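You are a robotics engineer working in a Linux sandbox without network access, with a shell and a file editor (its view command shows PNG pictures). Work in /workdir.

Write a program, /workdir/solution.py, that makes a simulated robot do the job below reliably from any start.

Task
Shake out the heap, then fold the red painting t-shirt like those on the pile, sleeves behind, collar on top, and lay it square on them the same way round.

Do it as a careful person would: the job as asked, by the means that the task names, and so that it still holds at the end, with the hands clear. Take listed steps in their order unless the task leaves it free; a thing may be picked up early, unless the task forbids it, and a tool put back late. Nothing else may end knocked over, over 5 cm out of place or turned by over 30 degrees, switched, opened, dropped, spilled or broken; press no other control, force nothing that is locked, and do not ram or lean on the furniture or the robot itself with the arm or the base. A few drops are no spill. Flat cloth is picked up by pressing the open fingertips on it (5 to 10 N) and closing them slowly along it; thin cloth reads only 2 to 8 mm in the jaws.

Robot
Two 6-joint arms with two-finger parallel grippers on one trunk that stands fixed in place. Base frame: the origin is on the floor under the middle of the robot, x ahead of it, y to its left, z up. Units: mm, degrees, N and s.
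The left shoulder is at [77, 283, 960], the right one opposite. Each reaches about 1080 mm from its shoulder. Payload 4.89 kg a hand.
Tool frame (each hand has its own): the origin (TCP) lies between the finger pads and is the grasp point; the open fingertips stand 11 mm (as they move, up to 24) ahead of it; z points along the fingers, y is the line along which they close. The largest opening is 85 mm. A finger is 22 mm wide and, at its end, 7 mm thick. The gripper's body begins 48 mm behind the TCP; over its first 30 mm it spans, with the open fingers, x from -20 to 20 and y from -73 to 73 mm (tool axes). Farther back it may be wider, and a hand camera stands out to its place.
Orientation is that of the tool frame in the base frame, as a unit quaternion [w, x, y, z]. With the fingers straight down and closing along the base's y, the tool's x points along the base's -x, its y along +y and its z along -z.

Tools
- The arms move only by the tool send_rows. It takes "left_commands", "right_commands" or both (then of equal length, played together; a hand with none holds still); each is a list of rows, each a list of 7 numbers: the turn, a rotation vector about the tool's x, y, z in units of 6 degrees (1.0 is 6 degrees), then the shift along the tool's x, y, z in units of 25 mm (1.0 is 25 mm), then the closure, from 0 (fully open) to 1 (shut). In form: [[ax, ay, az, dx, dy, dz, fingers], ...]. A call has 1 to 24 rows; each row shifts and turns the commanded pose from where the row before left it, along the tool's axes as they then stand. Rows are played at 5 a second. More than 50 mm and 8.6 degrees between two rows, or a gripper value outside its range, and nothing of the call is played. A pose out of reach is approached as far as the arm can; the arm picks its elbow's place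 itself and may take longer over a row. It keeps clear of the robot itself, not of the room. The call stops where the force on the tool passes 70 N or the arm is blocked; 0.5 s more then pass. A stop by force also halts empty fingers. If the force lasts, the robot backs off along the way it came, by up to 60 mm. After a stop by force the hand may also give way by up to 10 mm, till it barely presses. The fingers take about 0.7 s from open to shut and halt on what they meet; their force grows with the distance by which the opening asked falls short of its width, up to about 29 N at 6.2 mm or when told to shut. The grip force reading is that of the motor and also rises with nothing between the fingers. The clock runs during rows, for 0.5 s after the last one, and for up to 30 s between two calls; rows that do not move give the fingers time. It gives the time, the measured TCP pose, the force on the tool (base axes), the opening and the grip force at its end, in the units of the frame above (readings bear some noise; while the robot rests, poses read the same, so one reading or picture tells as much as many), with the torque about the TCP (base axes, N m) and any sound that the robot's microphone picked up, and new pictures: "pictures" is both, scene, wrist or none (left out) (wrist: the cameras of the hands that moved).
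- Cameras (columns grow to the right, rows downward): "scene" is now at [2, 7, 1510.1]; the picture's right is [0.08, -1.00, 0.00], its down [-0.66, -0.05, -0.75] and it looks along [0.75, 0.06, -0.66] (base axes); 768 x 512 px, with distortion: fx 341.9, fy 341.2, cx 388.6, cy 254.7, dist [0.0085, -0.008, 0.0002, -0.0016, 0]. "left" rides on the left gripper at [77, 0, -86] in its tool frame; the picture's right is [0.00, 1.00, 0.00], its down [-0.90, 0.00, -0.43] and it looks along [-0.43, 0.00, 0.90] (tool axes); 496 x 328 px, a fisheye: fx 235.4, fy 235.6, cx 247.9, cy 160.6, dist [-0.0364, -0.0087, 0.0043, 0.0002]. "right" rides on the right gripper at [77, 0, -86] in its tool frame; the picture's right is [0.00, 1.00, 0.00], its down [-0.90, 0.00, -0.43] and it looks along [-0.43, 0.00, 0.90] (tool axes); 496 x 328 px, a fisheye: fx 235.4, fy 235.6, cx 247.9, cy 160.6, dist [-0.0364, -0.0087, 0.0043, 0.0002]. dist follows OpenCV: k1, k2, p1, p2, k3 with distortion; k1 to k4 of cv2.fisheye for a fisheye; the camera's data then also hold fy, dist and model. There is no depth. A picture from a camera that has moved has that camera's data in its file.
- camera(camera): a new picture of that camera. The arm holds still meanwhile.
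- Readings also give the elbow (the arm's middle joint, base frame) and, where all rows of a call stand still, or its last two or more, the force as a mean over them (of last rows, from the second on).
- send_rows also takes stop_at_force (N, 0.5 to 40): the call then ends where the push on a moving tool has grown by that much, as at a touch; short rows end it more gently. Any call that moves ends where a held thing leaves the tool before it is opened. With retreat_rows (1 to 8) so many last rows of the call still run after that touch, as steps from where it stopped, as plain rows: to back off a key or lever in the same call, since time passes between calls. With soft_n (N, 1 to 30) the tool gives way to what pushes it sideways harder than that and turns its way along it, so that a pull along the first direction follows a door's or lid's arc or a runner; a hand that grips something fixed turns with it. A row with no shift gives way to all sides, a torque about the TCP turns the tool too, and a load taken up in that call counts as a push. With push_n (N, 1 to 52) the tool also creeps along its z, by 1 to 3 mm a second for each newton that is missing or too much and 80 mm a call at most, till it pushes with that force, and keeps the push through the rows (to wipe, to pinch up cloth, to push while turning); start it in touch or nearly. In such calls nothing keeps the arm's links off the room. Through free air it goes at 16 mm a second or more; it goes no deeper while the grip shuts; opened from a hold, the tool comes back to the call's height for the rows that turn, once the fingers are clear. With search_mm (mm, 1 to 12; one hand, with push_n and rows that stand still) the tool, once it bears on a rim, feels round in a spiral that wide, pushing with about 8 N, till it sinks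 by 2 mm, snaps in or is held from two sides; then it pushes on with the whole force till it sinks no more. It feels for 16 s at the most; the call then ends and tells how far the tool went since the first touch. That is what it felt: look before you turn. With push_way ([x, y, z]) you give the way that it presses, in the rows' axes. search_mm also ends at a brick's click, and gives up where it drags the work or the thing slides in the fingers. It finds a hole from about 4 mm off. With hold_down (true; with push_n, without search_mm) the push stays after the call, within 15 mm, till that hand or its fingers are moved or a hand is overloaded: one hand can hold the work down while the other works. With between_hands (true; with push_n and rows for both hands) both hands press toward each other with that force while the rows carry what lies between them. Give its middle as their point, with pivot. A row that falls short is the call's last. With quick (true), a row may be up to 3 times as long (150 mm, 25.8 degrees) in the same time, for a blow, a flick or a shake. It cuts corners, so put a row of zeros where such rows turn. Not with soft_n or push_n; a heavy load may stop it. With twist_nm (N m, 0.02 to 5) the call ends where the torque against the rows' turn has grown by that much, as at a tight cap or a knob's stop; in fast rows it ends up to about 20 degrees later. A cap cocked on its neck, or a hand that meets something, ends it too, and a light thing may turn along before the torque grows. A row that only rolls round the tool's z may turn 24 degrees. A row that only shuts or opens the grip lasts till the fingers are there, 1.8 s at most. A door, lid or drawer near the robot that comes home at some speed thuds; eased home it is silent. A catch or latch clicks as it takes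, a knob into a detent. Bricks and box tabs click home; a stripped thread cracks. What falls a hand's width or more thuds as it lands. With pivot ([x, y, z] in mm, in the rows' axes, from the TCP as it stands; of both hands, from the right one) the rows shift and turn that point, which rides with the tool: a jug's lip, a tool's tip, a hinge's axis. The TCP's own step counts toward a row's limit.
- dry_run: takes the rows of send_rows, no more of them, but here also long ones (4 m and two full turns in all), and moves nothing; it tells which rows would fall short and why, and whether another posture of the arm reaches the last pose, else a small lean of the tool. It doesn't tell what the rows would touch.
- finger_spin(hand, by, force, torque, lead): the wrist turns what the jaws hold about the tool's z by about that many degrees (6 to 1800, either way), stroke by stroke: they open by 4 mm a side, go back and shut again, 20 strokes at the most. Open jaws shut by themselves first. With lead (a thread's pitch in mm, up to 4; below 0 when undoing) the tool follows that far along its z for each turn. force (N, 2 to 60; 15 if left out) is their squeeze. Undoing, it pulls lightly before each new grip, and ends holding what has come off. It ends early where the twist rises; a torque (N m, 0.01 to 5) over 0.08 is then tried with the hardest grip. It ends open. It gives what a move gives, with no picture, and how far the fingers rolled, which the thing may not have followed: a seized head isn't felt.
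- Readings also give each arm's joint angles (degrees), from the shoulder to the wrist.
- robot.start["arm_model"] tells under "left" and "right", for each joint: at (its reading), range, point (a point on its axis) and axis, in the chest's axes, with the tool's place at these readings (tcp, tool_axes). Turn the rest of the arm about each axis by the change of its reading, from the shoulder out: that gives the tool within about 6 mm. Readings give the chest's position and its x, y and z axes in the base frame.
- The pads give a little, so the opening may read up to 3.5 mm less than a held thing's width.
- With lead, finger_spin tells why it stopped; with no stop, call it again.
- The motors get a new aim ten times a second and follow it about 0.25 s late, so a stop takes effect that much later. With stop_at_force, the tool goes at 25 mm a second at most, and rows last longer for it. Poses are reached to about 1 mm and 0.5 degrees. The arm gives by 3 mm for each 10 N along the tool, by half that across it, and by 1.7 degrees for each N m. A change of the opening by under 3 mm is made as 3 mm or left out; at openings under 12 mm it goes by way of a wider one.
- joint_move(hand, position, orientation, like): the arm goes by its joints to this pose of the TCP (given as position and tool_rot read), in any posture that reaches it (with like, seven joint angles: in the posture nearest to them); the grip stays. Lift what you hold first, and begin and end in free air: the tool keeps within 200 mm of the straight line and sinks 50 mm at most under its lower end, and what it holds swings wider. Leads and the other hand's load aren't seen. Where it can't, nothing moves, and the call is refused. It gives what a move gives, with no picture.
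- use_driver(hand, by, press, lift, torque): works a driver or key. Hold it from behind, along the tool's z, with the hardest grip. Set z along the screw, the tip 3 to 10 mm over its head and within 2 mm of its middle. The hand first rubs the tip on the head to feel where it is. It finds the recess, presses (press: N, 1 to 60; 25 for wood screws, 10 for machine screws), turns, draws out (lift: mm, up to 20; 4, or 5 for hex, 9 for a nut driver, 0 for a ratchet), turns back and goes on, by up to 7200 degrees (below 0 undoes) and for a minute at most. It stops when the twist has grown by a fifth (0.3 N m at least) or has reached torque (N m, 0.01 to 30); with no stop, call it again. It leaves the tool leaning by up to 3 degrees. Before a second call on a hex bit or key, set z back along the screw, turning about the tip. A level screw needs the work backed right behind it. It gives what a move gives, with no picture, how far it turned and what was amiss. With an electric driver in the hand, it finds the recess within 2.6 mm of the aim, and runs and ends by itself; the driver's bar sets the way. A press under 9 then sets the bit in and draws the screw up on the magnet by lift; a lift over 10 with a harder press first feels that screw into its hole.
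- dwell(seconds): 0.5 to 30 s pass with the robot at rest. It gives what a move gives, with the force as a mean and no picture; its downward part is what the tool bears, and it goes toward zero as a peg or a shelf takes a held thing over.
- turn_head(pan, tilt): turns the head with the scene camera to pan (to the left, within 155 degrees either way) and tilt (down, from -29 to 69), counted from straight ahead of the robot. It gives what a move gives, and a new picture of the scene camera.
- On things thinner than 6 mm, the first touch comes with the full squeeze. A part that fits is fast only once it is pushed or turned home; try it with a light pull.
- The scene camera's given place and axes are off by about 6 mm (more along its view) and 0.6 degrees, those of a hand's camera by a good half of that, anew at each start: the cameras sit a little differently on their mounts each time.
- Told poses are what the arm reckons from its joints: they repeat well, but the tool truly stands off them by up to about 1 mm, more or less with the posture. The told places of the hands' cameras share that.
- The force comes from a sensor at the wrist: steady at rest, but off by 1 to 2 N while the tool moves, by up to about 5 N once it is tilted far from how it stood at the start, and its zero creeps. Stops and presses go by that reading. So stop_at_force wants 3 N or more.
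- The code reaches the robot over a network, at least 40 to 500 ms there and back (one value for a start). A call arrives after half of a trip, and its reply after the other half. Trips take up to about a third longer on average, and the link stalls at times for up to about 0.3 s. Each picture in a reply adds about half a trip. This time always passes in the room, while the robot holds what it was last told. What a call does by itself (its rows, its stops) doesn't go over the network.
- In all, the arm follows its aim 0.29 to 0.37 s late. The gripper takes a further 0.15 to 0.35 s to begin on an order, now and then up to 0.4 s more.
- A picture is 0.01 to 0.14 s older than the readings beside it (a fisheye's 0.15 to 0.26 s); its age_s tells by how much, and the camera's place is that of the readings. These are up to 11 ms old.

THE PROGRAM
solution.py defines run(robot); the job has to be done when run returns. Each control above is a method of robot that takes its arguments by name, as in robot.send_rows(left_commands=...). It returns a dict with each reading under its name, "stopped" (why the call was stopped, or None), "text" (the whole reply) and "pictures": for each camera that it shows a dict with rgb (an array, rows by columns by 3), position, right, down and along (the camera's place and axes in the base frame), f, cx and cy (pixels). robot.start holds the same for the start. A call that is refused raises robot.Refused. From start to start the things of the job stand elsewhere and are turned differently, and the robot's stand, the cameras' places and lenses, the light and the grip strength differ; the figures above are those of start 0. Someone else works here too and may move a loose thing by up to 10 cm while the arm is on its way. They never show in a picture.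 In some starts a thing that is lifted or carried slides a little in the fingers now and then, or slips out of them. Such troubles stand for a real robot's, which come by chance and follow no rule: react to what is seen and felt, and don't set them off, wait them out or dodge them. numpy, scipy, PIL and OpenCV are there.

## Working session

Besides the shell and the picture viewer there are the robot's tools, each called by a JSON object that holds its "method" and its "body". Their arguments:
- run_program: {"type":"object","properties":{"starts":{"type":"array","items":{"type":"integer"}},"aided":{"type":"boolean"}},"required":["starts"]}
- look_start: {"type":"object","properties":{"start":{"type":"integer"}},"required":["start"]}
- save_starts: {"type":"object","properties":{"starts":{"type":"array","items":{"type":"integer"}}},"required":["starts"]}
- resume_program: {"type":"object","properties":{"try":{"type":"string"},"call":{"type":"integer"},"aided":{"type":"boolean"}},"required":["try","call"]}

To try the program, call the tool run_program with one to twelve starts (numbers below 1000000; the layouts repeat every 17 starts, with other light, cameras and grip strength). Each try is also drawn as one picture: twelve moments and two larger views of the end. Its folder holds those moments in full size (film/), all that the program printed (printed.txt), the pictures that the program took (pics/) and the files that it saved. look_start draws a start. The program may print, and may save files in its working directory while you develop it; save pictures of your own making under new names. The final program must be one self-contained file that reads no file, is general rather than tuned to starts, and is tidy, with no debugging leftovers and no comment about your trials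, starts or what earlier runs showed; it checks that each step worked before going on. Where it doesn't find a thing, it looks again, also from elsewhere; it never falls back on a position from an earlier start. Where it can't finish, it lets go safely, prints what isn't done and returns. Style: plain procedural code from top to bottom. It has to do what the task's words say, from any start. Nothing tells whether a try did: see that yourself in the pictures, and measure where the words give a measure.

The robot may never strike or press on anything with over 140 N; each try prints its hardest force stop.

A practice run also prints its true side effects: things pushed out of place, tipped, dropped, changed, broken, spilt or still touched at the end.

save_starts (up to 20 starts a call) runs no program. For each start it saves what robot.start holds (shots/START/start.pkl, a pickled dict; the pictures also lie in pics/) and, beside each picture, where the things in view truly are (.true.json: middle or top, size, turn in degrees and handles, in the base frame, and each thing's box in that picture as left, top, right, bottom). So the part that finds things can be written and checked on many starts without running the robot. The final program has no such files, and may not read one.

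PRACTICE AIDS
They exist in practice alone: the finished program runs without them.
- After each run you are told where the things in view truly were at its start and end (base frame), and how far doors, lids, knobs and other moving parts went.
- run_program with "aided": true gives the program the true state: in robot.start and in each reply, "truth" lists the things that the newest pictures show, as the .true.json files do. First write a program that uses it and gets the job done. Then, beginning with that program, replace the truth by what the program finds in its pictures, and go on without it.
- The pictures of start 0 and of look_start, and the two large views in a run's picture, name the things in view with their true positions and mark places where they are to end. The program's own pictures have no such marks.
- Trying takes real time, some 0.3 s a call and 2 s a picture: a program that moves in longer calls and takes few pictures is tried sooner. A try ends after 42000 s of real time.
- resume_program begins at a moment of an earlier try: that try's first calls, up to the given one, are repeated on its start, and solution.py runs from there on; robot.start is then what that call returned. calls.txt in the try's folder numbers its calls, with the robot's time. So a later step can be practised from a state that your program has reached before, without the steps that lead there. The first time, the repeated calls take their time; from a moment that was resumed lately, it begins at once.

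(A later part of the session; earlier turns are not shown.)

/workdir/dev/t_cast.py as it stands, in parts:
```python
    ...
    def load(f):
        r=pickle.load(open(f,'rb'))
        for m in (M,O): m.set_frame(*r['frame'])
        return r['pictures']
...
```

{"method": "run_program", "body": {"starts": [300,301,302,303,304,305,306,307,308,309,310,311]}}

```text
start 300: the program ran to its end; ended at 227 s after 86 calls; force stops 0; side effects: none; picture: runs/023_start300/film.png
truly, at the start (base frame, mm): red painting t-shirt middle [704.0, 278.0, 775.0], its own corners (two of the hem, then the upper outer ends) [[653.0, 238.0, 741.0], [689.0, 297.0, 741.0], [808.0, 296.0, 741.0], [738.0, 247.0, 741.0]], the middle of its top edge [725.0, 261.0, 816.0], 17% lying open; folded painting t-shirt middle [556.0, 776.0, 771.0], turned -115.0 degrees; folded painting t-shirt middle [566.0, 781.0, 750.0], turned -118.0 degrees
truly, at the end (base frame, mm): red painting t-shirt middle [545.0, 782.0, 794.0], its own corners (two of the hem, then the upper outer ends) [[626.0, 760.0, 794.0], [580.0, 705.0, 791.0], [605.0, 749.0, 787.0], [557.0, 816.0, 790.0]], the middle of its top edge [671.0, 742.0, 774.0], 31% lying open; folded painting t-shirt middle [550.0, 777.0, 771.0], turned -112.0 degrees; folded painting t-shirt middle [557.0, 776.0, 750.0], turned -114.0 degrees
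The red t-shirt lies folded on the pile.

start 301: the program ran to its end; ended at 214 s after 85 calls; force stops 0; side effects: none; picture: runs/023_start301/film.png
truly, at the start (base frame, mm): red painting t-shirt middle [551.0, 63.0, 775.0], its own corners (two of the hem, then the upper outer ends) [[486.0, 65.0, 741.0], [552.0, 88.0, 741.0], [644.0, 10.0, 741.0], [558.0, 18.0, 741.0]], the middle of its top edge [557.0, 37.0, 816.0], 17% lying open
truly, at the end (base frame, mm): red painting t-shirt middle [414.0, 564.0, 793.0], its own corners (two of the hem, then the upper outer ends) [[487.0, 606.0, 791.0], [494.0, 517.0, 789.0], [466.0, 580.0, 795.0], [461.0, 654.0, 796.0]], the middle of its top edge [546.0, 558.0, 772.0], 31% lying open; folded painting t-shirt middle [418.0, 566.0, 771.0], turned -87.0 degrees; folded painting t-shirt middle [428.0, 567.0, 750.0], turned -89.0 degrees
The red t-shirt lies folded on the pile.

start 302: the program ran to its end; ended at 213 s after 84 calls; force stops 0; side effects: none; picture: runs/023_start302/film.png
truly, at the start (base frame, mm): red painting t-shirt middle [818.0, 286.0, 775.0], its own corners (two of the hem, then the upper outer ends) [[761.0, 254.0, 741.0], [806.0, 307.0, 741.0], [924.0, 287.0, 741.0], [846.0, 250.0, 741.0]], the middle of its top edge [836.0, 266.0, 816.0], 17% lying open
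truly, at the end (base frame, mm): red painting t-shirt middle [699.0, 846.0, 794.0], its own corners (two of the hem, then the upper outer ends) [[770.0, 891.0, 791.0], [767.0, 817.0, 795.0], [732.0, 783.0, 790.0], [728.0, 878.0, 786.0]], the middle of its top edge [827.0, 853.0, 766.0], 31% lying open; folded painting t-shirt middle [696.0, 841.0, 771.0], turned -93.0 degrees; folded painting t-shirt middle [704.0, 838.0, 750.0], turned -95.0 degrees
The red t-shirt lies folded on the pile.

start 303: the program ran to its end; ended at 212 s after 84 calls; force stops 0; side effects: none; picture: runs/023_start303/film.png
truly, at the start (base frame, mm): red painting t-shirt middle [534.0, -17.0, 775.0], its own corners (two of the hem, then the upper outer ends) [[478.0, -50.0, 741.0], [521.0, 4.0, 741.0], [640.0, -12.0, 741.0], [563.0, -52.0, 741.0]], the middle of its top edge [552.0, -37.0, 816.0], 17% lying open; folded painting t-shirt middle [421.0, 513.0, 771.0], turned -85.0 degrees
truly, at the end (base frame, mm): red painting t-shirt middle [413.0, 512.0, 795.0], its own corners (two of the hem, then the upper outer ends) [[495.0, 569.0, 797.0], [498.0, 482.0, 793.0], [456.0, 443.0, 791.0], [435.0, 567.0, 790.0]], the middle of its top edge [537.0, 522.0, 779.0], 29% lying open; folded painting t-shirt middle [415.0, 512.0, 771.0], turned -83.0 degrees; folded painting t-shirt middle [426.0, 518.0, 750.0], turned -84.0 degrees
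The red t-shirt lies folded on the pile.

start 304: the program ran to its end; ended at 213 s after 86 calls; force stops 0; side effects: none; picture: runs/023_start304/film.png
truly, at the start (base frame, mm): red painting t-shirt middle [772.0, 51.0, 775.0], its own corners (two of the hem, then the upper outer ends) [[723.0, 8.0, 741.0], [756.0, 69.0, 741.0], [875.0, 76.0, 741.0], [808.0, 22.0, 741.0]], the middle of its top edge [794.0, 36.0, 816.0], 17% lying open
truly, at the end (base frame, mm): red painting t-shirt middle [551.0, 653.0, 794.0], its own corners (two of the hem, then the upper outer ends) [[624.0, 708.0, 790.0], [619.0, 634.0, 794.0], [587.0, 654.0, 786.0], [554.0, 712.0, 790.0]], the middle of its top edge [682.0, 682.0, 772.0], 30% lying open; folded painting t-shirt middle [558.0, 652.0, 771.0], turned -76.0 degrees; folded painting t-shirt middle [568.0, 659.0, 750.0], turned -77.0 degrees
The red t-shirt lies folded on the pile.

start 305: the program ran to its end; ended at 266 s after 92 calls; force stops 0; side effects: none; picture: runs/023_start305/film.png
truly, at the start (base frame, mm): red painting t-shirt middle [534.0, 96.0, 775.0], its own corners (two of the hem, then the upper outer ends) [[469.0, 87.0, 741.0], [530.0, 120.0, 741.0], [634.0, 61.0, 741.0], [548.0, 53.0, 741.0]], the middle of its top edge [544.0, 71.0, 816.0], 17% lying open
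truly, at the end (base frame, mm): red painting t-shirt middle [384.0, 755.0, 794.0], its own corners (two of the hem, then the upper outer ends) [[473.0, 763.0, 789.0], [434.0, 662.0, 789.0], [383.0, 678.0, 790.0], [446.0, 804.0, 792.0]], the middle of its top edge [500.0, 704.0, 778.0], 30% lying open; folded painting t-shirt middle [388.0, 756.0, 771.0], turned -115.0 degrees; folded painting t-shirt middle [392.0, 758.0, 750.0], turned -117.0 degrees
The red t-shirt lies folded on the pile.

start 306: the program ran to its end; ended at 231 s after 85 calls; force stops 0; side effects: none; picture: runs/023_start306/film.png
truly, at the start (base frame, mm): red painting t-shirt middle [788.0, 73.0, 775.0], its own corners (two of the hem, then the upper outer ends) [[729.0, 46.0, 741.0], [778.0, 96.0, 741.0], [894.0, 68.0, 741.0], [814.0, 36.0, 741.0]], the middle of its top edge [805.0, 52.0, 816.0], 17% lying open
truly, at the end (base frame, mm): red painting t-shirt middle [644.0, 635.0, 793.0], its own corners (two of the hem, then the upper outer ends) [[683.0, 677.0, 793.0], [705.0, 599.0, 790.0], [723.0, 654.0, 782.0], [702.0, 713.0, 782.0]], the middle of its top edge [781.0, 667.0, 767.0], 31% lying open; folded painting t-shirt middle [655.0, 633.0, 771.0], turned -80.0 degrees; folded painting t-shirt middle [666.0, 640.0, 750.0], turned -82.0 degrees
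The red t-shirt lies folded on the pile.

start 307: the program ran to its end; ended at 208 s after 86 calls; force stops 0; side effects: none; picture: runs/023_start307/film.png
truly, at the start (base frame, mm): red painting t-shirt middle [604.0, 101.0, 775.0], its own corners (two of the hem, then the upper outer ends) [[541.0, 87.0, 741.0], [599.0, 124.0, 741.0], [707.0, 72.0, 741.0], [622.0, 58.0, 741.0]], the middle of its top edge [616.0, 76.0, 816.0], 17% lying open; folded painting t-shirt middle [513.0, 707.0, 771.0], turned -76.0 degrees
truly, at the end (base frame, mm): red painting t-shirt middle [500.0, 703.0, 794.0], its own corners (two of the hem, then the upper outer ends) [[553.0, 753.0, 797.0], [551.0, 675.0, 793.0], [566.0, 697.0, 789.0], [553.0, 726.0, 783.0]], the middle of its top edge [636.0, 742.0, 771.0], 32% lying open; folded painting t-shirt middle [510.0, 704.0, 771.0], turned -74.0 degrees; folded painting t-shirt middle [521.0, 712.0, 750.0], turned -75.0 degrees
The red t-shirt lies folded on the pile.

start 308: the program ran to its end; ended at 237 s after 90 calls; force stops 0; side effects: none; picture: runs/023_start308/film.png
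truly, at the start (base frame, mm): red painting t-shirt middle [631.0, -91.0, 775.0], its own corners (two of the hem, then the upper outer ends) [[568.0, -75.0, 741.0], [637.0, -67.0, 741.0], [709.0, -163.0, 741.0], [627.0, -137.0, 741.0]], the middle of its top edge [630.0, -118.0, 816.0], 17% lying open
truly, at the end (base frame, mm): red painting t-shirt middle [894.0, 420.0, 795.0], its own corners (two of the hem, then the upper outer ends) [[982.0, 399.0, 789.0], [936.0, 355.0, 795.0], [869.0, 374.0, 795.0], [957.0, 439.0, 790.0]], the middle of its top edge [990.0, 335.0, 778.0], 30% lying open; folded painting t-shirt middle [897.0, 416.0, 771.0], turned -125.0 degrees; folded painting t-shirt middle [910.0, 413.0, 750.0], turned -127.0 degrees
The red t-shirt lies folded on the pile.

start 309: the program ran to its end; ended at 217 s after 87 calls; force stops 0; side effects: none; picture: runs/023_start309/film.png
truly, at the start (base frame, mm): red painting t-shirt middle [616.0, -137.0, 775.0], its own corners (two of the hem, then the upper outer ends) [[561.0, -102.0, 741.0], [629.0, -116.0, 741.0], [670.0, -229.0, 741.0], [599.0, -179.0, 741.0]], the middle of its top edge [608.0, -162.0, 816.0], 17% lying open
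truly, at the end (base frame, mm): red painting t-shirt middle [873.0, 428.0, 794.0], its own corners (two of the hem, then the upper outer ends) [[970.0, 437.0, 789.0], [922.0, 358.0, 790.0], [870.0, 367.0, 790.0], [923.0, 487.0, 792.0]], the middle of its top edge [986.0, 366.0, 777.0], 30% lying open; folded painting t-shirt middle [875.0, 423.0, 771.0], turned -119.0 degrees; folded painting t-shirt middle [888.0, 421.0, 750.0], turned -121.0 degrees
The red t-shirt lies folded on the pile.

start 310: the program ran to its end; ended at 234 s after 85 calls; force stops 0; side effects: none; picture: runs/023_start310/film.png
truly, at the start (base frame, mm): red painting t-shirt middle [557.0, 77.0, 775.0], its own corners (two of the hem, then the upper outer ends) [[492.0, 71.0, 741.0], [555.0, 101.0, 741.0], [655.0, 34.0, 741.0], [568.0, 32.0, 741.0]], the middle of its top edge [566.0, 51.0, 816.0], 17% lying open; folded painting t-shirt middle [414.0, 597.0, 771.0], turned -88.0 degrees
truly, at the end (base frame, mm): red painting t-shirt middle [396.0, 600.0, 795.0], its own corners (two of the hem, then the upper outer ends) [[474.0, 655.0, 792.0], [475.0, 565.0, 792.0], [451.0, 537.0, 791.0], [396.0, 671.0, 791.0]], the middle of its top edge [526.0, 618.0, 782.0], 30% lying open; folded painting t-shirt middle [408.0, 598.0, 771.0], turned -84.0 degrees; folded painting t-shirt middle [420.0, 602.0, 750.0], turned -86.0 degrees
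The red t-shirt lies folded on the pile.

start 311: the program ran to its end; ended at 232 s after 86 calls; force stops 0; side effects: none; picture: runs/023_start311/film.png
truly, at the start (base frame, mm): red painting t-shirt middle [626.0, -24.0, 775.0], its own corners (two of the hem, then the upper outer ends) [[574.0, -63.0, 741.0], [612.0, -4.0, 741.0], [731.0, -7.0, 741.0], [660.0, -55.0, 741.0]], the middle of its top edge [647.0, -41.0, 816.0], 17% lying open
truly, at the end (base frame, mm): red painting t-shirt middle [469.0, 553.0, 793.0], its own corners (two of the hem, then the upper outer ends) [[537.0, 619.0, 794.0], [574.0, 536.0, 790.0], [503.0, 569.0, 787.0], [463.0, 640.0, 793.0]], the middle of its top edge [579.0, 618.0, 779.0], 30% lying open; folded painting t-shirt middle [470.0, 559.0, 771.0], turned -59.0 degrees; folded painting t-shirt middle [479.0, 562.0, 750.0], turned -63.0 degrees
The red t-shirt lies folded on the pile.
```

```bash
cd /workdir/dev; cat fin.py; python3 fin.py 023 300:550,777,-112 301:418,566,-87 302:696,841,-93 303:415,512,-83 304:558,652,-76 305:388,756,-115 306:655,633,-80 307:510,704,-74 308:897,416,-125 309:875,423,-119 310:408,598,-84 311:470,559,-59
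```

```text
# fin.py RUN start:x,y,yaw ...   overlays the true pile outline on the last picture of the left camera
import sys,json,glob,cv2,numpy as np,mont
sys.path.insert(0,'/workdir')
import solution as M
run=sys.argv[1]; ims=[]
for a in sys.argv[2:]:
    s,v=a.split(':'); x,y,yaw=map(float,v.split(',')); yaw+=90
    f=sorted(glob.glob(f'/workdir/runs/{run}_start{s}/pics/*_left.json'))[-1]
    p=json.load(open(f)); p['rgb']=cv2.imread(f[:-4]+'png')[:,:,::-1].copy(); p.setdefault('f',p.get('fx'))
    M.set_frame(yaw,np.array([x,y,738.])-M.way(yaw)*300-M.way(yaw+90)*300,1e4)
    v=M.from_above(p,50.); c=M.largest(M.morph(M.is_red(v),cv2.MORPH_CLOSE,4.)); P=M.points(c)-[300,300,0]
    m,an,l,w=M.rectangle(P)
    ext=[P[:,0].min()+122-1,P[:,0].max()-122+1,P[:,1].max()-107.5+1,P[:,1].min()+107.5-1]
    t='%s out near %.0f far %.0f L %.0f R %.0f'%(s,-ext[0],ext[1],ext[2],-ext[3]); print(t,'| middle',m[:2].round(),'turn %.1f size %.0f x %.0f'%(an,l,w))
    i0,j0=np.searchsorted(M.GRID_X,300),np.searchsorted(M.GRID_Y,300)
    im=cv2.resize(v[i0-85:i0+86,j0-85:j0+86][::-1,::-1,::-1],(684,684),interpolation=cv2.INTER_CUBIC)
    for g,col in ((0,(0,255,0)),(25,(255,0,0))): cv2.rectangle(im,(int(342-2*(107.5+g)),int(342-2*(122+g))),(int(342+2*(107.5+g)),int(342+2*(122+g))),col,1)
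    cv2.putText(im,t,(6,26),0,0.9,(0,0,0),2); ims.append(im)
mont.mont(ims,5,390)
300 out near 11 far 13 L 14 R 4 | middle [-1.  4.] turn 0.2 size 256 x 226
301 out near 7 far 11 L 12 R 10 | middle [1. 5.] turn -2.2 size 251 x 228
302 out near -3 far 13 L 14 R -0 | middle [5. 7.] turn 0.9 size 246 x 222
303 out near 1 far 5 L 10 R 4 | middle [2. 6.] turn -1.9 size 238 x 221
304 out near 13 far 5 L 10 R -0 | middle [-4.  5.] turn -1.9 size 250 x 217
305 out near 9 far -1 L 2 R 8 | middle [-3.  0.] turn -3.2 size 237 x 216
306 out near 3 far 23 L 4 R 4 | middle [7. 1.] turn -0.4 size 256 x 218
307 out near 15 far 17 L 8 R -0 | middle [-1.  4.] turn 0.3 size 268 x 218
308 out near 11 far 3 L 6 R 6 | middle [-3.  1.] turn -4.1 size 242 x 220
309 out near 5 far 5 L 16 R -4 | middle [-2. 11.] turn -0.9 size 243 x 219
310 out near 9 far 5 L 8 R -0 | middle [-7.  3.] turn 2.0 size 250 x 217
311 out near 7 far 9 L 4 R 16 | middle [-0. -5.] turn -2.7 size 250 x 220
```

View /tmp/m.png

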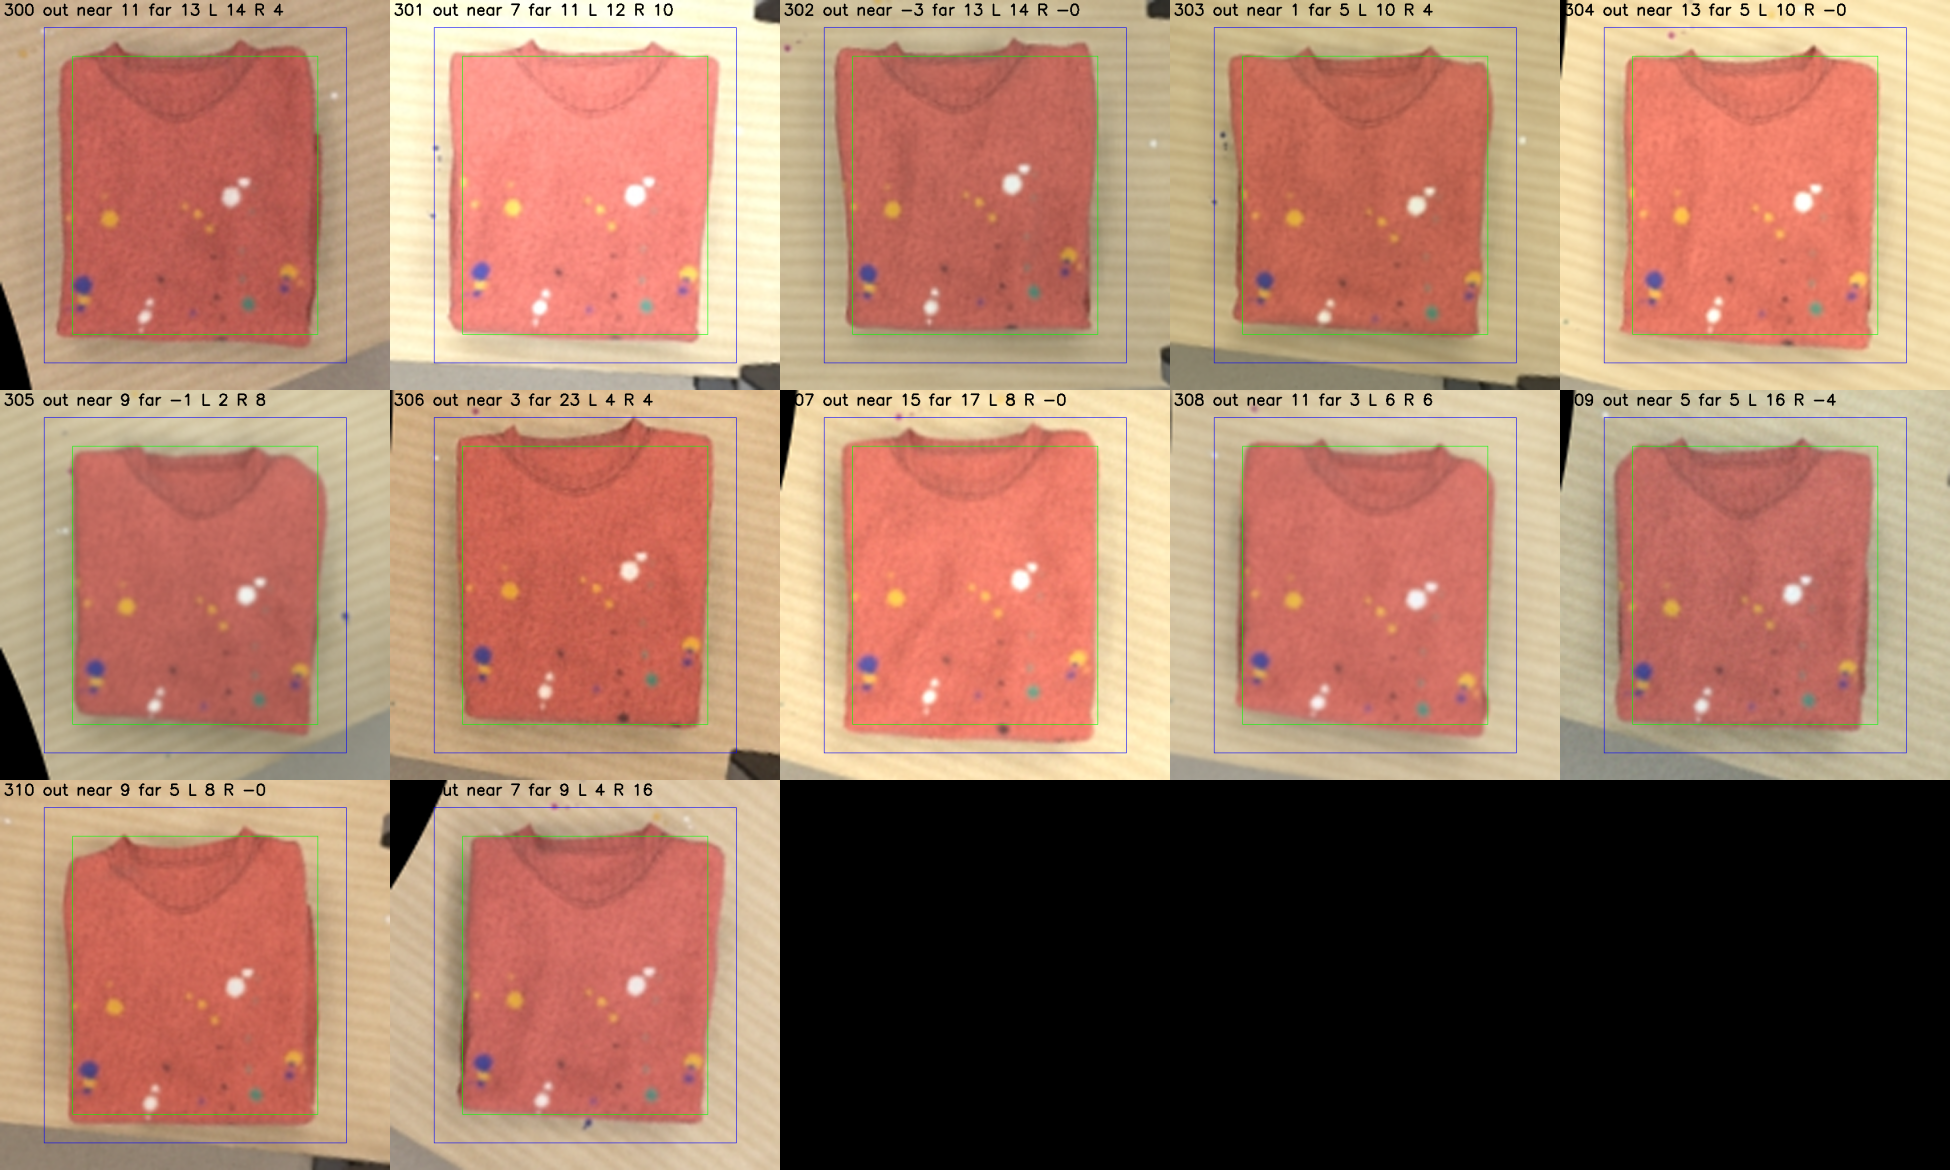

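View /workdir/runs/023_start307/film.png

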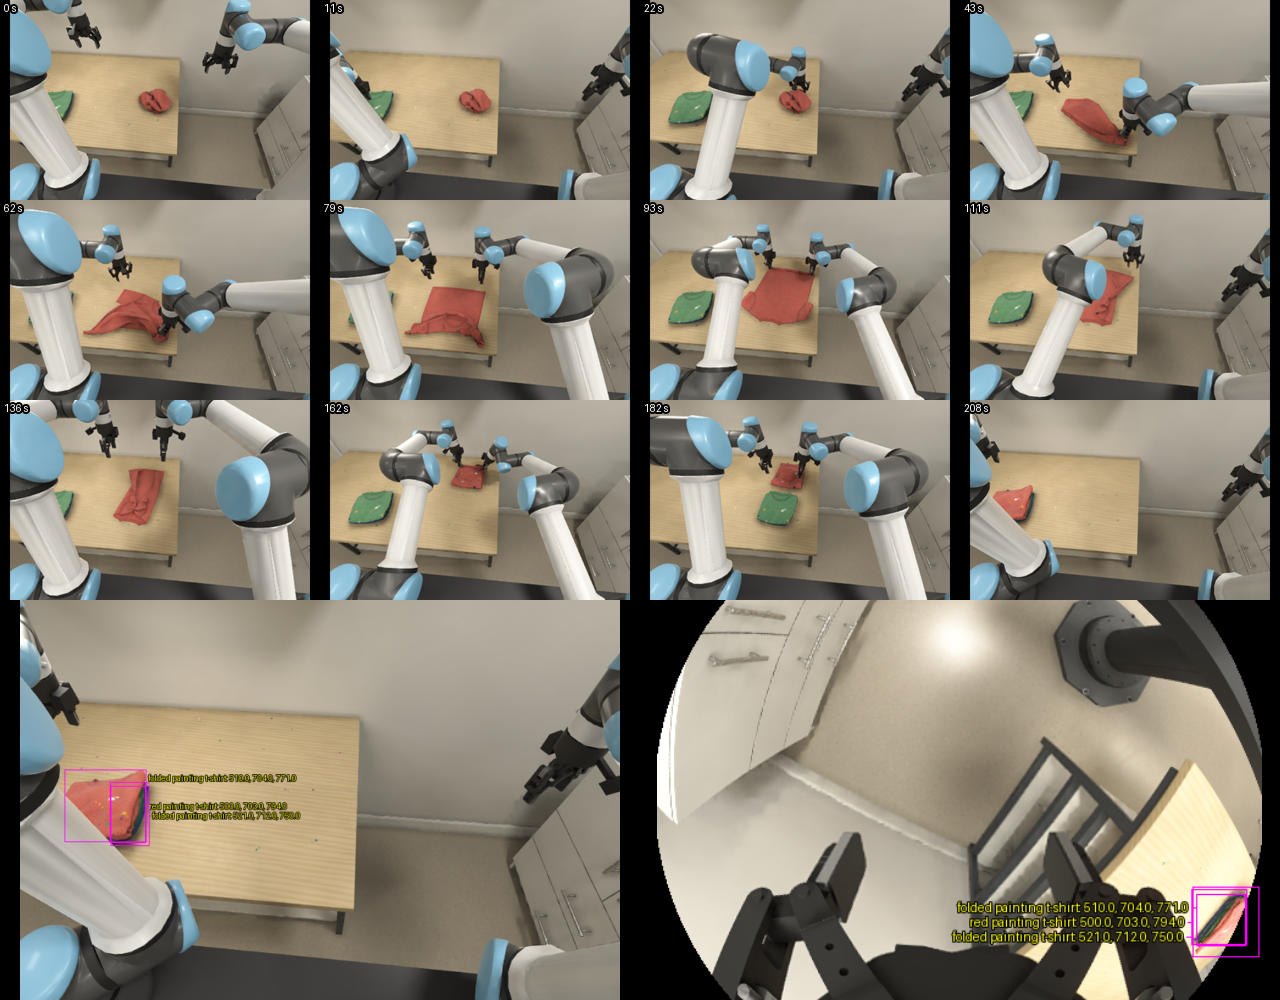

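```bash
cd /workdir/dev; python3 - <<'E'
import pickle,glob
for d in ['022_start234','022_start231','022_start141']:
    fs=[f for f in sorted(glob.glob(f'/workdir/runs/{d}/k*.pkl')) if 'laid' in f]
    r=pickle.load(open(fs[0],'rb'))
    for o in r['truth']:
        if 't-shirt' in o['name']: print(d,{k:v for k,v in o.items() if k not in('own_corners','box')})
E
grep -h "^final" ../runs/022_start{234,231,141}/log.txt
```

```text
022_start234 {'name': 'red painting t-shirt', 'centre': [604.0, 469.0, 792.0], 'corners': [[446.0, 436.0, 792.0], [652.0, 313.0, 772.0], [773.0, 513.0, 770.0], [562.0, 618.0, 802.0]], 'top_z': 814.0, 'lies_open': 0.33, 'neck': [718.0, 406.0, 767.0]}
022_start234 {'name': 'folded painting t-shirt', 'centre': [604.0, 466.0, 771.0], 'size': [215.0, 244.0, 21.0], 'yaw': -121.0, 'tilt': 0, 'foot_top_z': [761.0, 781.0]}
022_start234 {'name': 'folded painting t-shirt', 'centre': [614.0, 467.0, 750.0], 'size': [215.0, 244.0, 21.0], 'yaw': -124.0, 'tilt': 0, 'foot_top_z': [738.0, 762.0]}
022_start231 {'name': 'red painting t-shirt', 'centre': [561.0, 146.0, 794.0], 'corners': [[441.0, 56.0, 804.0], [673.0, 28.0, 787.0], [698.0, 225.0, 788.0], [476.0, 269.0, 795.0]], 'top_z': 818.0, 'lies_open': 0.31, 'neck': [691.0, 135.0, 776.0]}
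022_start231 {'name': 'folded painting t-shirt', 'centre': [566.0, 144.0, 771.0], 'size': [215.0, 244.0, 21.0], 'yaw': -97.0, 'tilt': 0, 'foot_top_z': [761.0, 781.0]}
022_start231 {'name': 'folded painting t-shirt', 'centre': [575.0, 138.0, 750.0], 'size': [215.0, 244.0, 21.0], 'yaw': -99.0, 'tilt': 0, 'foot_top_z': [738.0, 762.0]}
022_start141 {'name': 'red painting t-shirt', 'centre': [496.0, 36.0, 794.0], 'corners': [[393.0, 150.0, 794.0], [381.0, -63.0, 813.0], [617.0, -72.0, 786.0], [618.0, 156.0, 793.0]], 'top_z': 818.0, 'lies_open': 0.31, 'neck': [625.0, 37.0, 773.0]}
022_start141 {'name': 'folded painting t-shirt', 'centre': [499.0, 34.0, 771.0], 'size': [215.0, 244.0, 21.0], 'yaw': -89.0, 'tilt': 0, 'foot_top_z': [761.0, 781.0]}
022_start141 {'name': 'folded painting t-shirt', 'centre': [509.0, 36.0, 750.0], 'size': [215.0, 244.0, 21.0], 'yaw': -92.0, 'tilt': 0, 'foot_top_z': [738.0, 762.0]}
final off 1 6 turn 3 size 250 x 232 fill 0.97 green 0
final off 1 6 turn 3 size 249 x 230 fill 0.97 green 0
final off 2 1 turn 2 size 247 x 218 fill 0.97 green 0
final off 2 1 turn 2 size 245 x 217 fill 0.97 green 0
final off 1 4 turn -0 size 242 x 230 fill 0.97 green 0
final off 1 4 turn -0 size 244 x 230 fill 0.97 green 0
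```

{"method": "run_program", "body": {"starts": [312,313,314,315,316,317,318,319,320,321,322,323]}}

```text
start 312: the program ran to its end; ended at 219 s after 85 calls; force stops 0; side effects: none; picture: runs/024_start312/film.png
truly, at the start (base frame, mm): red painting t-shirt middle [572.0, -311.0, 775.0], its own corners (two of the hem, then the upper outer ends) [[523.0, -268.0, 741.0], [588.0, -292.0, 741.0], [611.0, -410.0, 741.0], [548.0, -350.0, 741.0]], the middle of its top edge [560.0, -335.0, 816.0], 17% lying open
truly, at the end (base frame, mm): red painting t-shirt middle [743.0, 161.0, 795.0], its own corners (two of the hem, then the upper outer ends) [[843.0, 146.0, 791.0], [780.0, 77.0, 796.0], [736.0, 128.0, 788.0], [804.0, 202.0, 790.0]], the middle of its top edge [848.0, 86.0, 774.0], 30% lying open; folded painting t-shirt middle [745.0, 158.0, 771.0], turned -119.0 degrees; folded painting t-shirt middle [758.0, 157.0, 750.0], turned -120.0 degrees
The red t-shirt lies folded on the pile.

start 313: the program ran to its end; ended at 207 s after 86 calls; force stops 0; side effects: none; picture: runs/024_start313/film.png
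truly, at the start (base frame, mm): red painting t-shirt middle [781.0, 39.0, 775.0], its own corners (two of the hem, then the upper outer ends) [[732.0, -2.0, 741.0], [766.0, 58.0, 741.0], [885.0, 61.0, 741.0], [816.0, 10.0, 741.0]], the middle of its top edge [803.0, 23.0, 816.0], 17% lying open
truly, at the end (base frame, mm): red painting t-shirt middle [540.0, 619.0, 793.0], its own corners (two of the hem, then the upper outer ends) [[600.0, 679.0, 791.0], [603.0, 563.0, 790.0], [611.0, 612.0, 783.0], [576.0, 691.0, 790.0]], the middle of its top edge [679.0, 628.0, 772.0], 32% lying open; folded painting t-shirt middle [552.0, 620.0, 771.0], turned -89.0 degrees; folded painting t-shirt middle [560.0, 620.0, 750.0], turned -90.0 degrees
The red t-shirt lies folded on the pile.

start 314: the program ran to its end; ended at 240 s after 91 calls; force stops 0; side effects: none; picture: runs/024_start314/film.png
truly, at the start (base frame, mm): red painting t-shirt middle [625.0, 115.0, 775.0], its own corners (two of the hem, then the upper outer ends) [[580.0, 69.0, 741.0], [608.0, 132.0, 741.0], [727.0, 147.0, 741.0], [663.0, 89.0, 741.0]], the middle of its top edge [649.0, 101.0, 816.0], 17% lying open
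truly, at the end (base frame, mm): red painting t-shirt middle [390.0, 699.0, 795.0], its own corners (two of the hem, then the upper outer ends) [[459.0, 734.0, 792.0], [484.0, 654.0, 790.0], [410.0, 649.0, 796.0], [432.0, 745.0, 797.0]], the middle of its top edge [513.0, 701.0, 780.0], 30% lying open; folded painting t-shirt middle [392.0, 700.0, 771.0], turned -85.0 degrees; folded painting t-shirt middle [405.0, 704.0, 750.0], turned -87.0 degrees
The red t-shirt lies folded on the pile.

start 315: the program ran to its end; ended at 231 s after 85 calls; force stops 0; side effects: none; picture: runs/024_start315/film.png
truly, at the start (base frame, mm): red painting t-shirt middle [638.0, -222.0, 775.0], its own corners (two of the hem, then the upper outer ends) [[575.0, -235.0, 741.0], [633.0, -198.0, 741.0], [740.0, -252.0, 741.0], [655.0, -264.0, 741.0]], the middle of its top edge [650.0, -246.0, 816.0], 17% lying open; thumb nut middle [795.0, 35.0, 1413.0], turned 90.0 degrees; folded painting t-shirt middle [435.0, 280.0, 771.0], turned -108.0 degrees
truly, at the end (base frame, mm): red painting t-shirt middle [440.0, 289.0, 793.0], its own corners (two of the hem, then the upper outer ends) [[543.0, 260.0, 791.0], [484.0, 167.0, 785.0], [496.0, 257.0, 786.0], [471.0, 386.0, 782.0]], the middle of its top edge [563.0, 272.0, 788.0], 30% lying open; folded painting t-shirt middle [442.0, 289.0, 771.0], turned -104.0 degrees; folded painting t-shirt middle [450.0, 279.0, 750.0], turned -106.0 degrees
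The red t-shirt lies folded on the pile.

start 316: the program ran to its end; ended at 211 s after 84 calls; force stops 0; side effects: none; picture: runs/024_start316/film.png
truly, at the start (base frame, mm): red painting t-shirt middle [777.0, 92.0, 775.0], its own corners (two of the hem, then the upper outer ends) [[714.0, 78.0, 741.0], [772.0, 116.0, 741.0], [880.0, 65.0, 741.0], [795.0, 50.0, 741.0]], the middle of its top edge [790.0, 68.0, 816.0], 17% lying open; folded painting t-shirt middle [642.0, 563.0, 771.0], turned -108.0 degrees; folded painting t-shirt middle [652.0, 564.0, 750.0], turned -111.0 degrees
truly, at the end (base frame, mm): red painting t-shirt middle [630.0, 567.0, 793.0], its own corners (two of the hem, then the upper outer ends) [[718.0, 593.0, 789.0], [669.0, 500.0, 791.0], [689.0, 537.0, 787.0], [677.0, 648.0, 789.0]], the middle of its top edge [764.0, 542.0, 770.0], 32% lying open; folded painting t-shirt middle [636.0, 561.0, 771.0], turned -105.0 degrees; folded painting t-shirt middle [644.0, 554.0, 750.0], turned -107.0 degrees
The red t-shirt lies folded on the pile.

start 317: the program ran to its end; ended at 249 s after 100 calls; force stops 0; side effects: none; picture: runs/024_start317/film.png
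truly, at the start (base frame, mm): red painting t-shirt middle [704.0, 278.0, 775.0], its own corners (two of the hem, then the upper outer ends) [[653.0, 238.0, 741.0], [689.0, 297.0, 741.0], [808.0, 296.0, 741.0], [738.0, 247.0, 741.0]], the middle of its top edge [725.0, 261.0, 816.0], 17% lying open
truly, at the end (base frame, mm): red painting t-shirt middle [554.0, 774.0, 794.0], its own corners (two of the hem, then the upper outer ends) [[643.0, 782.0, 789.0], [604.0, 718.0, 789.0], [559.0, 735.0, 792.0], [622.0, 838.0, 794.0]], the middle of its top edge [670.0, 722.0, 769.0], 31% lying open; folded painting t-shirt middle [552.0, 773.0, 771.0], turned -113.0 degrees; folded painting t-shirt middle [559.0, 772.0, 750.0], turned -115.0 degrees
The red t-shirt lies folded on the pile.

start 318: the program ran to its end; ended at 251 s after 89 calls; force stops 0; side effects: none; picture: runs/024_start318/film.png
truly, at the start (base frame, mm): red painting t-shirt middle [551.0, 63.0, 775.0], its own corners (two of the hem, then the upper outer ends) [[486.0, 65.0, 741.0], [552.0, 88.0, 741.0], [644.0, 10.0, 741.0], [558.0, 18.0, 741.0]], the middle of its top edge [557.0, 37.0, 816.0], 17% lying open
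truly, at the end (base frame, mm): red painting t-shirt middle [407.0, 565.0, 793.0], its own corners (two of the hem, then the upper outer ends) [[491.0, 630.0, 790.0], [478.0, 510.0, 789.0], [449.0, 477.0, 791.0], [430.0, 624.0, 794.0]], the middle of its top edge [537.0, 559.0, 771.0], 31% lying open; folded painting t-shirt middle [410.0, 566.0, 771.0], turned -91.0 degrees; folded painting t-shirt middle [418.0, 564.0, 750.0], turned -93.0 degrees
The red t-shirt lies folded on the pile.

start 319: the program ran to its end; ended at 226 s after 84 calls; force stops 0; side effects: none; picture: runs/024_start319/film.png
truly, at the start (base frame, mm): red painting t-shirt middle [818.0, 285.0, 775.0], its own corners (two of the hem, then the upper outer ends) [[761.0, 254.0, 741.0], [806.0, 307.0, 741.0], [924.0, 287.0, 741.0], [846.0, 249.0, 741.0]], the middle of its top edge [836.0, 265.0, 816.0], 17% lying open
truly, at the end (base frame, mm): red painting t-shirt middle [703.0, 843.0, 793.0], its own corners (two of the hem, then the upper outer ends) [[782.0, 874.0, 797.0], [793.0, 771.0, 787.0], [740.0, 737.0, 792.0], [748.0, 901.0, 790.0]], the middle of its top edge [826.0, 832.0, 773.0], 31% lying open; folded painting t-shirt middle [699.0, 843.0, 771.0], turned -93.0 degrees; folded painting t-shirt middle [706.0, 838.0, 750.0], turned -95.0 degrees
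The red t-shirt lies folded on the pile.

start 320: the program ran to its end; ended at 232 s after 84 calls; force stops 0; side effects: none; picture: runs/024_start320/film.png
truly, at the start (base frame, mm): red painting t-shirt middle [534.0, -17.0, 775.0], its own corners (two of the hem, then the upper outer ends) [[478.0, -50.0, 741.0], [521.0, 4.0, 741.0], [640.0, -12.0, 741.0], [563.0, -52.0, 741.0]], the middle of its top edge [552.0, -37.0, 816.0], 17% lying open; folded painting t-shirt middle [421.0, 513.0, 771.0], turned -85.0 degrees; folded painting t-shirt middle [433.0, 521.0, 750.0], turned -87.0 degrees
truly, at the end (base frame, mm): red painting t-shirt middle [408.0, 513.0, 794.0], its own corners (two of the hem, then the upper outer ends) [[476.0, 560.0, 789.0], [485.0, 472.0, 794.0], [459.0, 454.0, 790.0], [418.0, 575.0, 794.0]], the middle of its top edge [540.0, 533.0, 777.0], 30% lying open; folded painting t-shirt middle [416.0, 511.0, 771.0], turned -82.0 degrees; folded painting t-shirt middle [427.0, 518.0, 750.0], turned -84.0 degrees
The red t-shirt lies folded on the pile.

start 321: the program ran to its end; ended at 239 s after 86 calls; force stops 0; side effects: none; picture: runs/024_start321/film.png
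truly, at the start (base frame, mm): red painting t-shirt middle [772.0, 51.0, 775.0], its own corners (two of the hem, then the upper outer ends) [[723.0, 8.0, 741.0], [756.0, 69.0, 741.0], [875.0, 76.0, 741.0], [808.0, 22.0, 741.0]], the middle of its top edge [794.0, 36.0, 816.0], 17% lying open
truly, at the end (base frame, mm): red painting t-shirt middle [549.0, 655.0, 794.0], its own corners (two of the hem, then the upper outer ends) [[612.0, 711.0, 790.0], [616.0, 618.0, 794.0], [610.0, 648.0, 787.0], [569.0, 733.0, 792.0]], the middle of its top edge [680.0, 688.0, 770.0], 31% lying open; folded painting t-shirt middle [556.0, 652.0, 771.0], turned -76.0 degrees; folded painting t-shirt middle [567.0, 659.0, 750.0], turned -78.0 degrees
The red t-shirt lies folded on the pile.

start 322: the program ran to its end; ended at 255 s after 94 calls; force stops 0; side effects: none; picture: runs/024_start322/film.png
truly, at the start (base frame, mm): red painting t-shirt middle [534.0, 96.0, 775.0], its own corners (two of the hem, then the upper outer ends) [[469.0, 87.0, 741.0], [530.0, 120.0, 741.0], [634.0, 61.0, 741.0], [548.0, 53.0, 741.0]], the middle of its top edge [544.0, 71.0, 816.0], 17% lying open
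truly, at the end (base frame, mm): red painting t-shirt middle [392.0, 752.0, 794.0], its own corners (two of the hem, then the upper outer ends) [[488.0, 739.0, 795.0], [443.0, 692.0, 793.0], [411.0, 743.0, 786.0], [434.0, 779.0, 790.0]], the middle of its top edge [502.0, 700.0, 769.0], 29% lying open; folded painting t-shirt middle [385.0, 755.0, 771.0], turned -118.0 degrees; folded painting t-shirt middle [397.0, 754.0, 750.0], turned -117.0 degrees
The red t-shirt lies folded on the pile.

start 323: the program ran to its end; ended at 221 s after 84 calls; force stops 0; side effects: none; picture: runs/024_start323/film.png
truly, at the start (base frame, mm): red painting t-shirt middle [788.0, 73.0, 775.0], its own corners (two of the hem, then the upper outer ends) [[729.0, 46.0, 741.0], [778.0, 96.0, 741.0], [894.0, 68.0, 741.0], [814.0, 36.0, 741.0]], the middle of its top edge [805.0, 52.0, 816.0], 17% lying open
truly, at the end (base frame, mm): red painting t-shirt middle [657.0, 633.0, 795.0], its own corners (two of the hem, then the upper outer ends) [[743.0, 695.0, 791.0], [751.0, 620.0, 795.0], [696.0, 614.0, 789.0], [666.0, 688.0, 796.0]], the middle of its top edge [776.0, 645.0, 777.0], 28% lying open; folded painting t-shirt middle [655.0, 630.0, 771.0], turned -80.0 degrees; folded painting t-shirt middle [666.0, 637.0, 750.0], turned -82.0 degrees
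The red t-shirt lies folded on the pile.
```

```bash
cd /workdir/dev; python3 fin.py 024 312:745,158,-119 313:552,620,-89 314:392,700,-85 315:442,289,-104 316:636,561,-105 317:552,773,-113 318:410,566,-91 319:699,843,-93 320:416,511,-82 321:556,652,-76 322:385,755,-118 323:655,630,-80
```

```text
312 out near 13 far 11 L 14 R 8 | middle [-1.  4.] turn -5.3 size 248 x 222
313 out near 21 far 9 L 4 R 8 | middle [-6. -4.] turn 2.4 size 257 x 222
314 out near -1 far 9 L 8 R 10 | middle [3. 1.] turn -1.2 size 243 x 225
315 out near 5 far 17 L 28 R 16 | middle [7. 8.] turn -7.2 size 241 x 238
316 out near 15 far 11 L 10 R 8 | middle [-5.  1.] turn 1.5 size 259 x 225
317 out near -5 far 15 L 4 R 10 | middle [ 9. -1.] turn -1.4 size 245 x 225
318 out near 9 far 7 L 16 R 2 | middle [-3.  6.] turn 0.1 size 252 x 226
319 out near -11 far 19 L 20 R 10 | middle [13.  5.] turn 1.3 size 246 x 234
320 out near 5 far 15 L 14 R -2 | middle [0. 6.] turn -0.0 size 254 x 218
321 out near 5 far 15 L 12 R 2 | middle [4. 4.] turn -0.1 size 254 x 218
322 out near -11 far 15 L 10 R 6 | middle [9. 1.] turn 0.8 size 241 x 215
323 out near -1 far 7 L 2 R 8 | middle [ 4. -1.] turn -2.1 size 240 x 218
```

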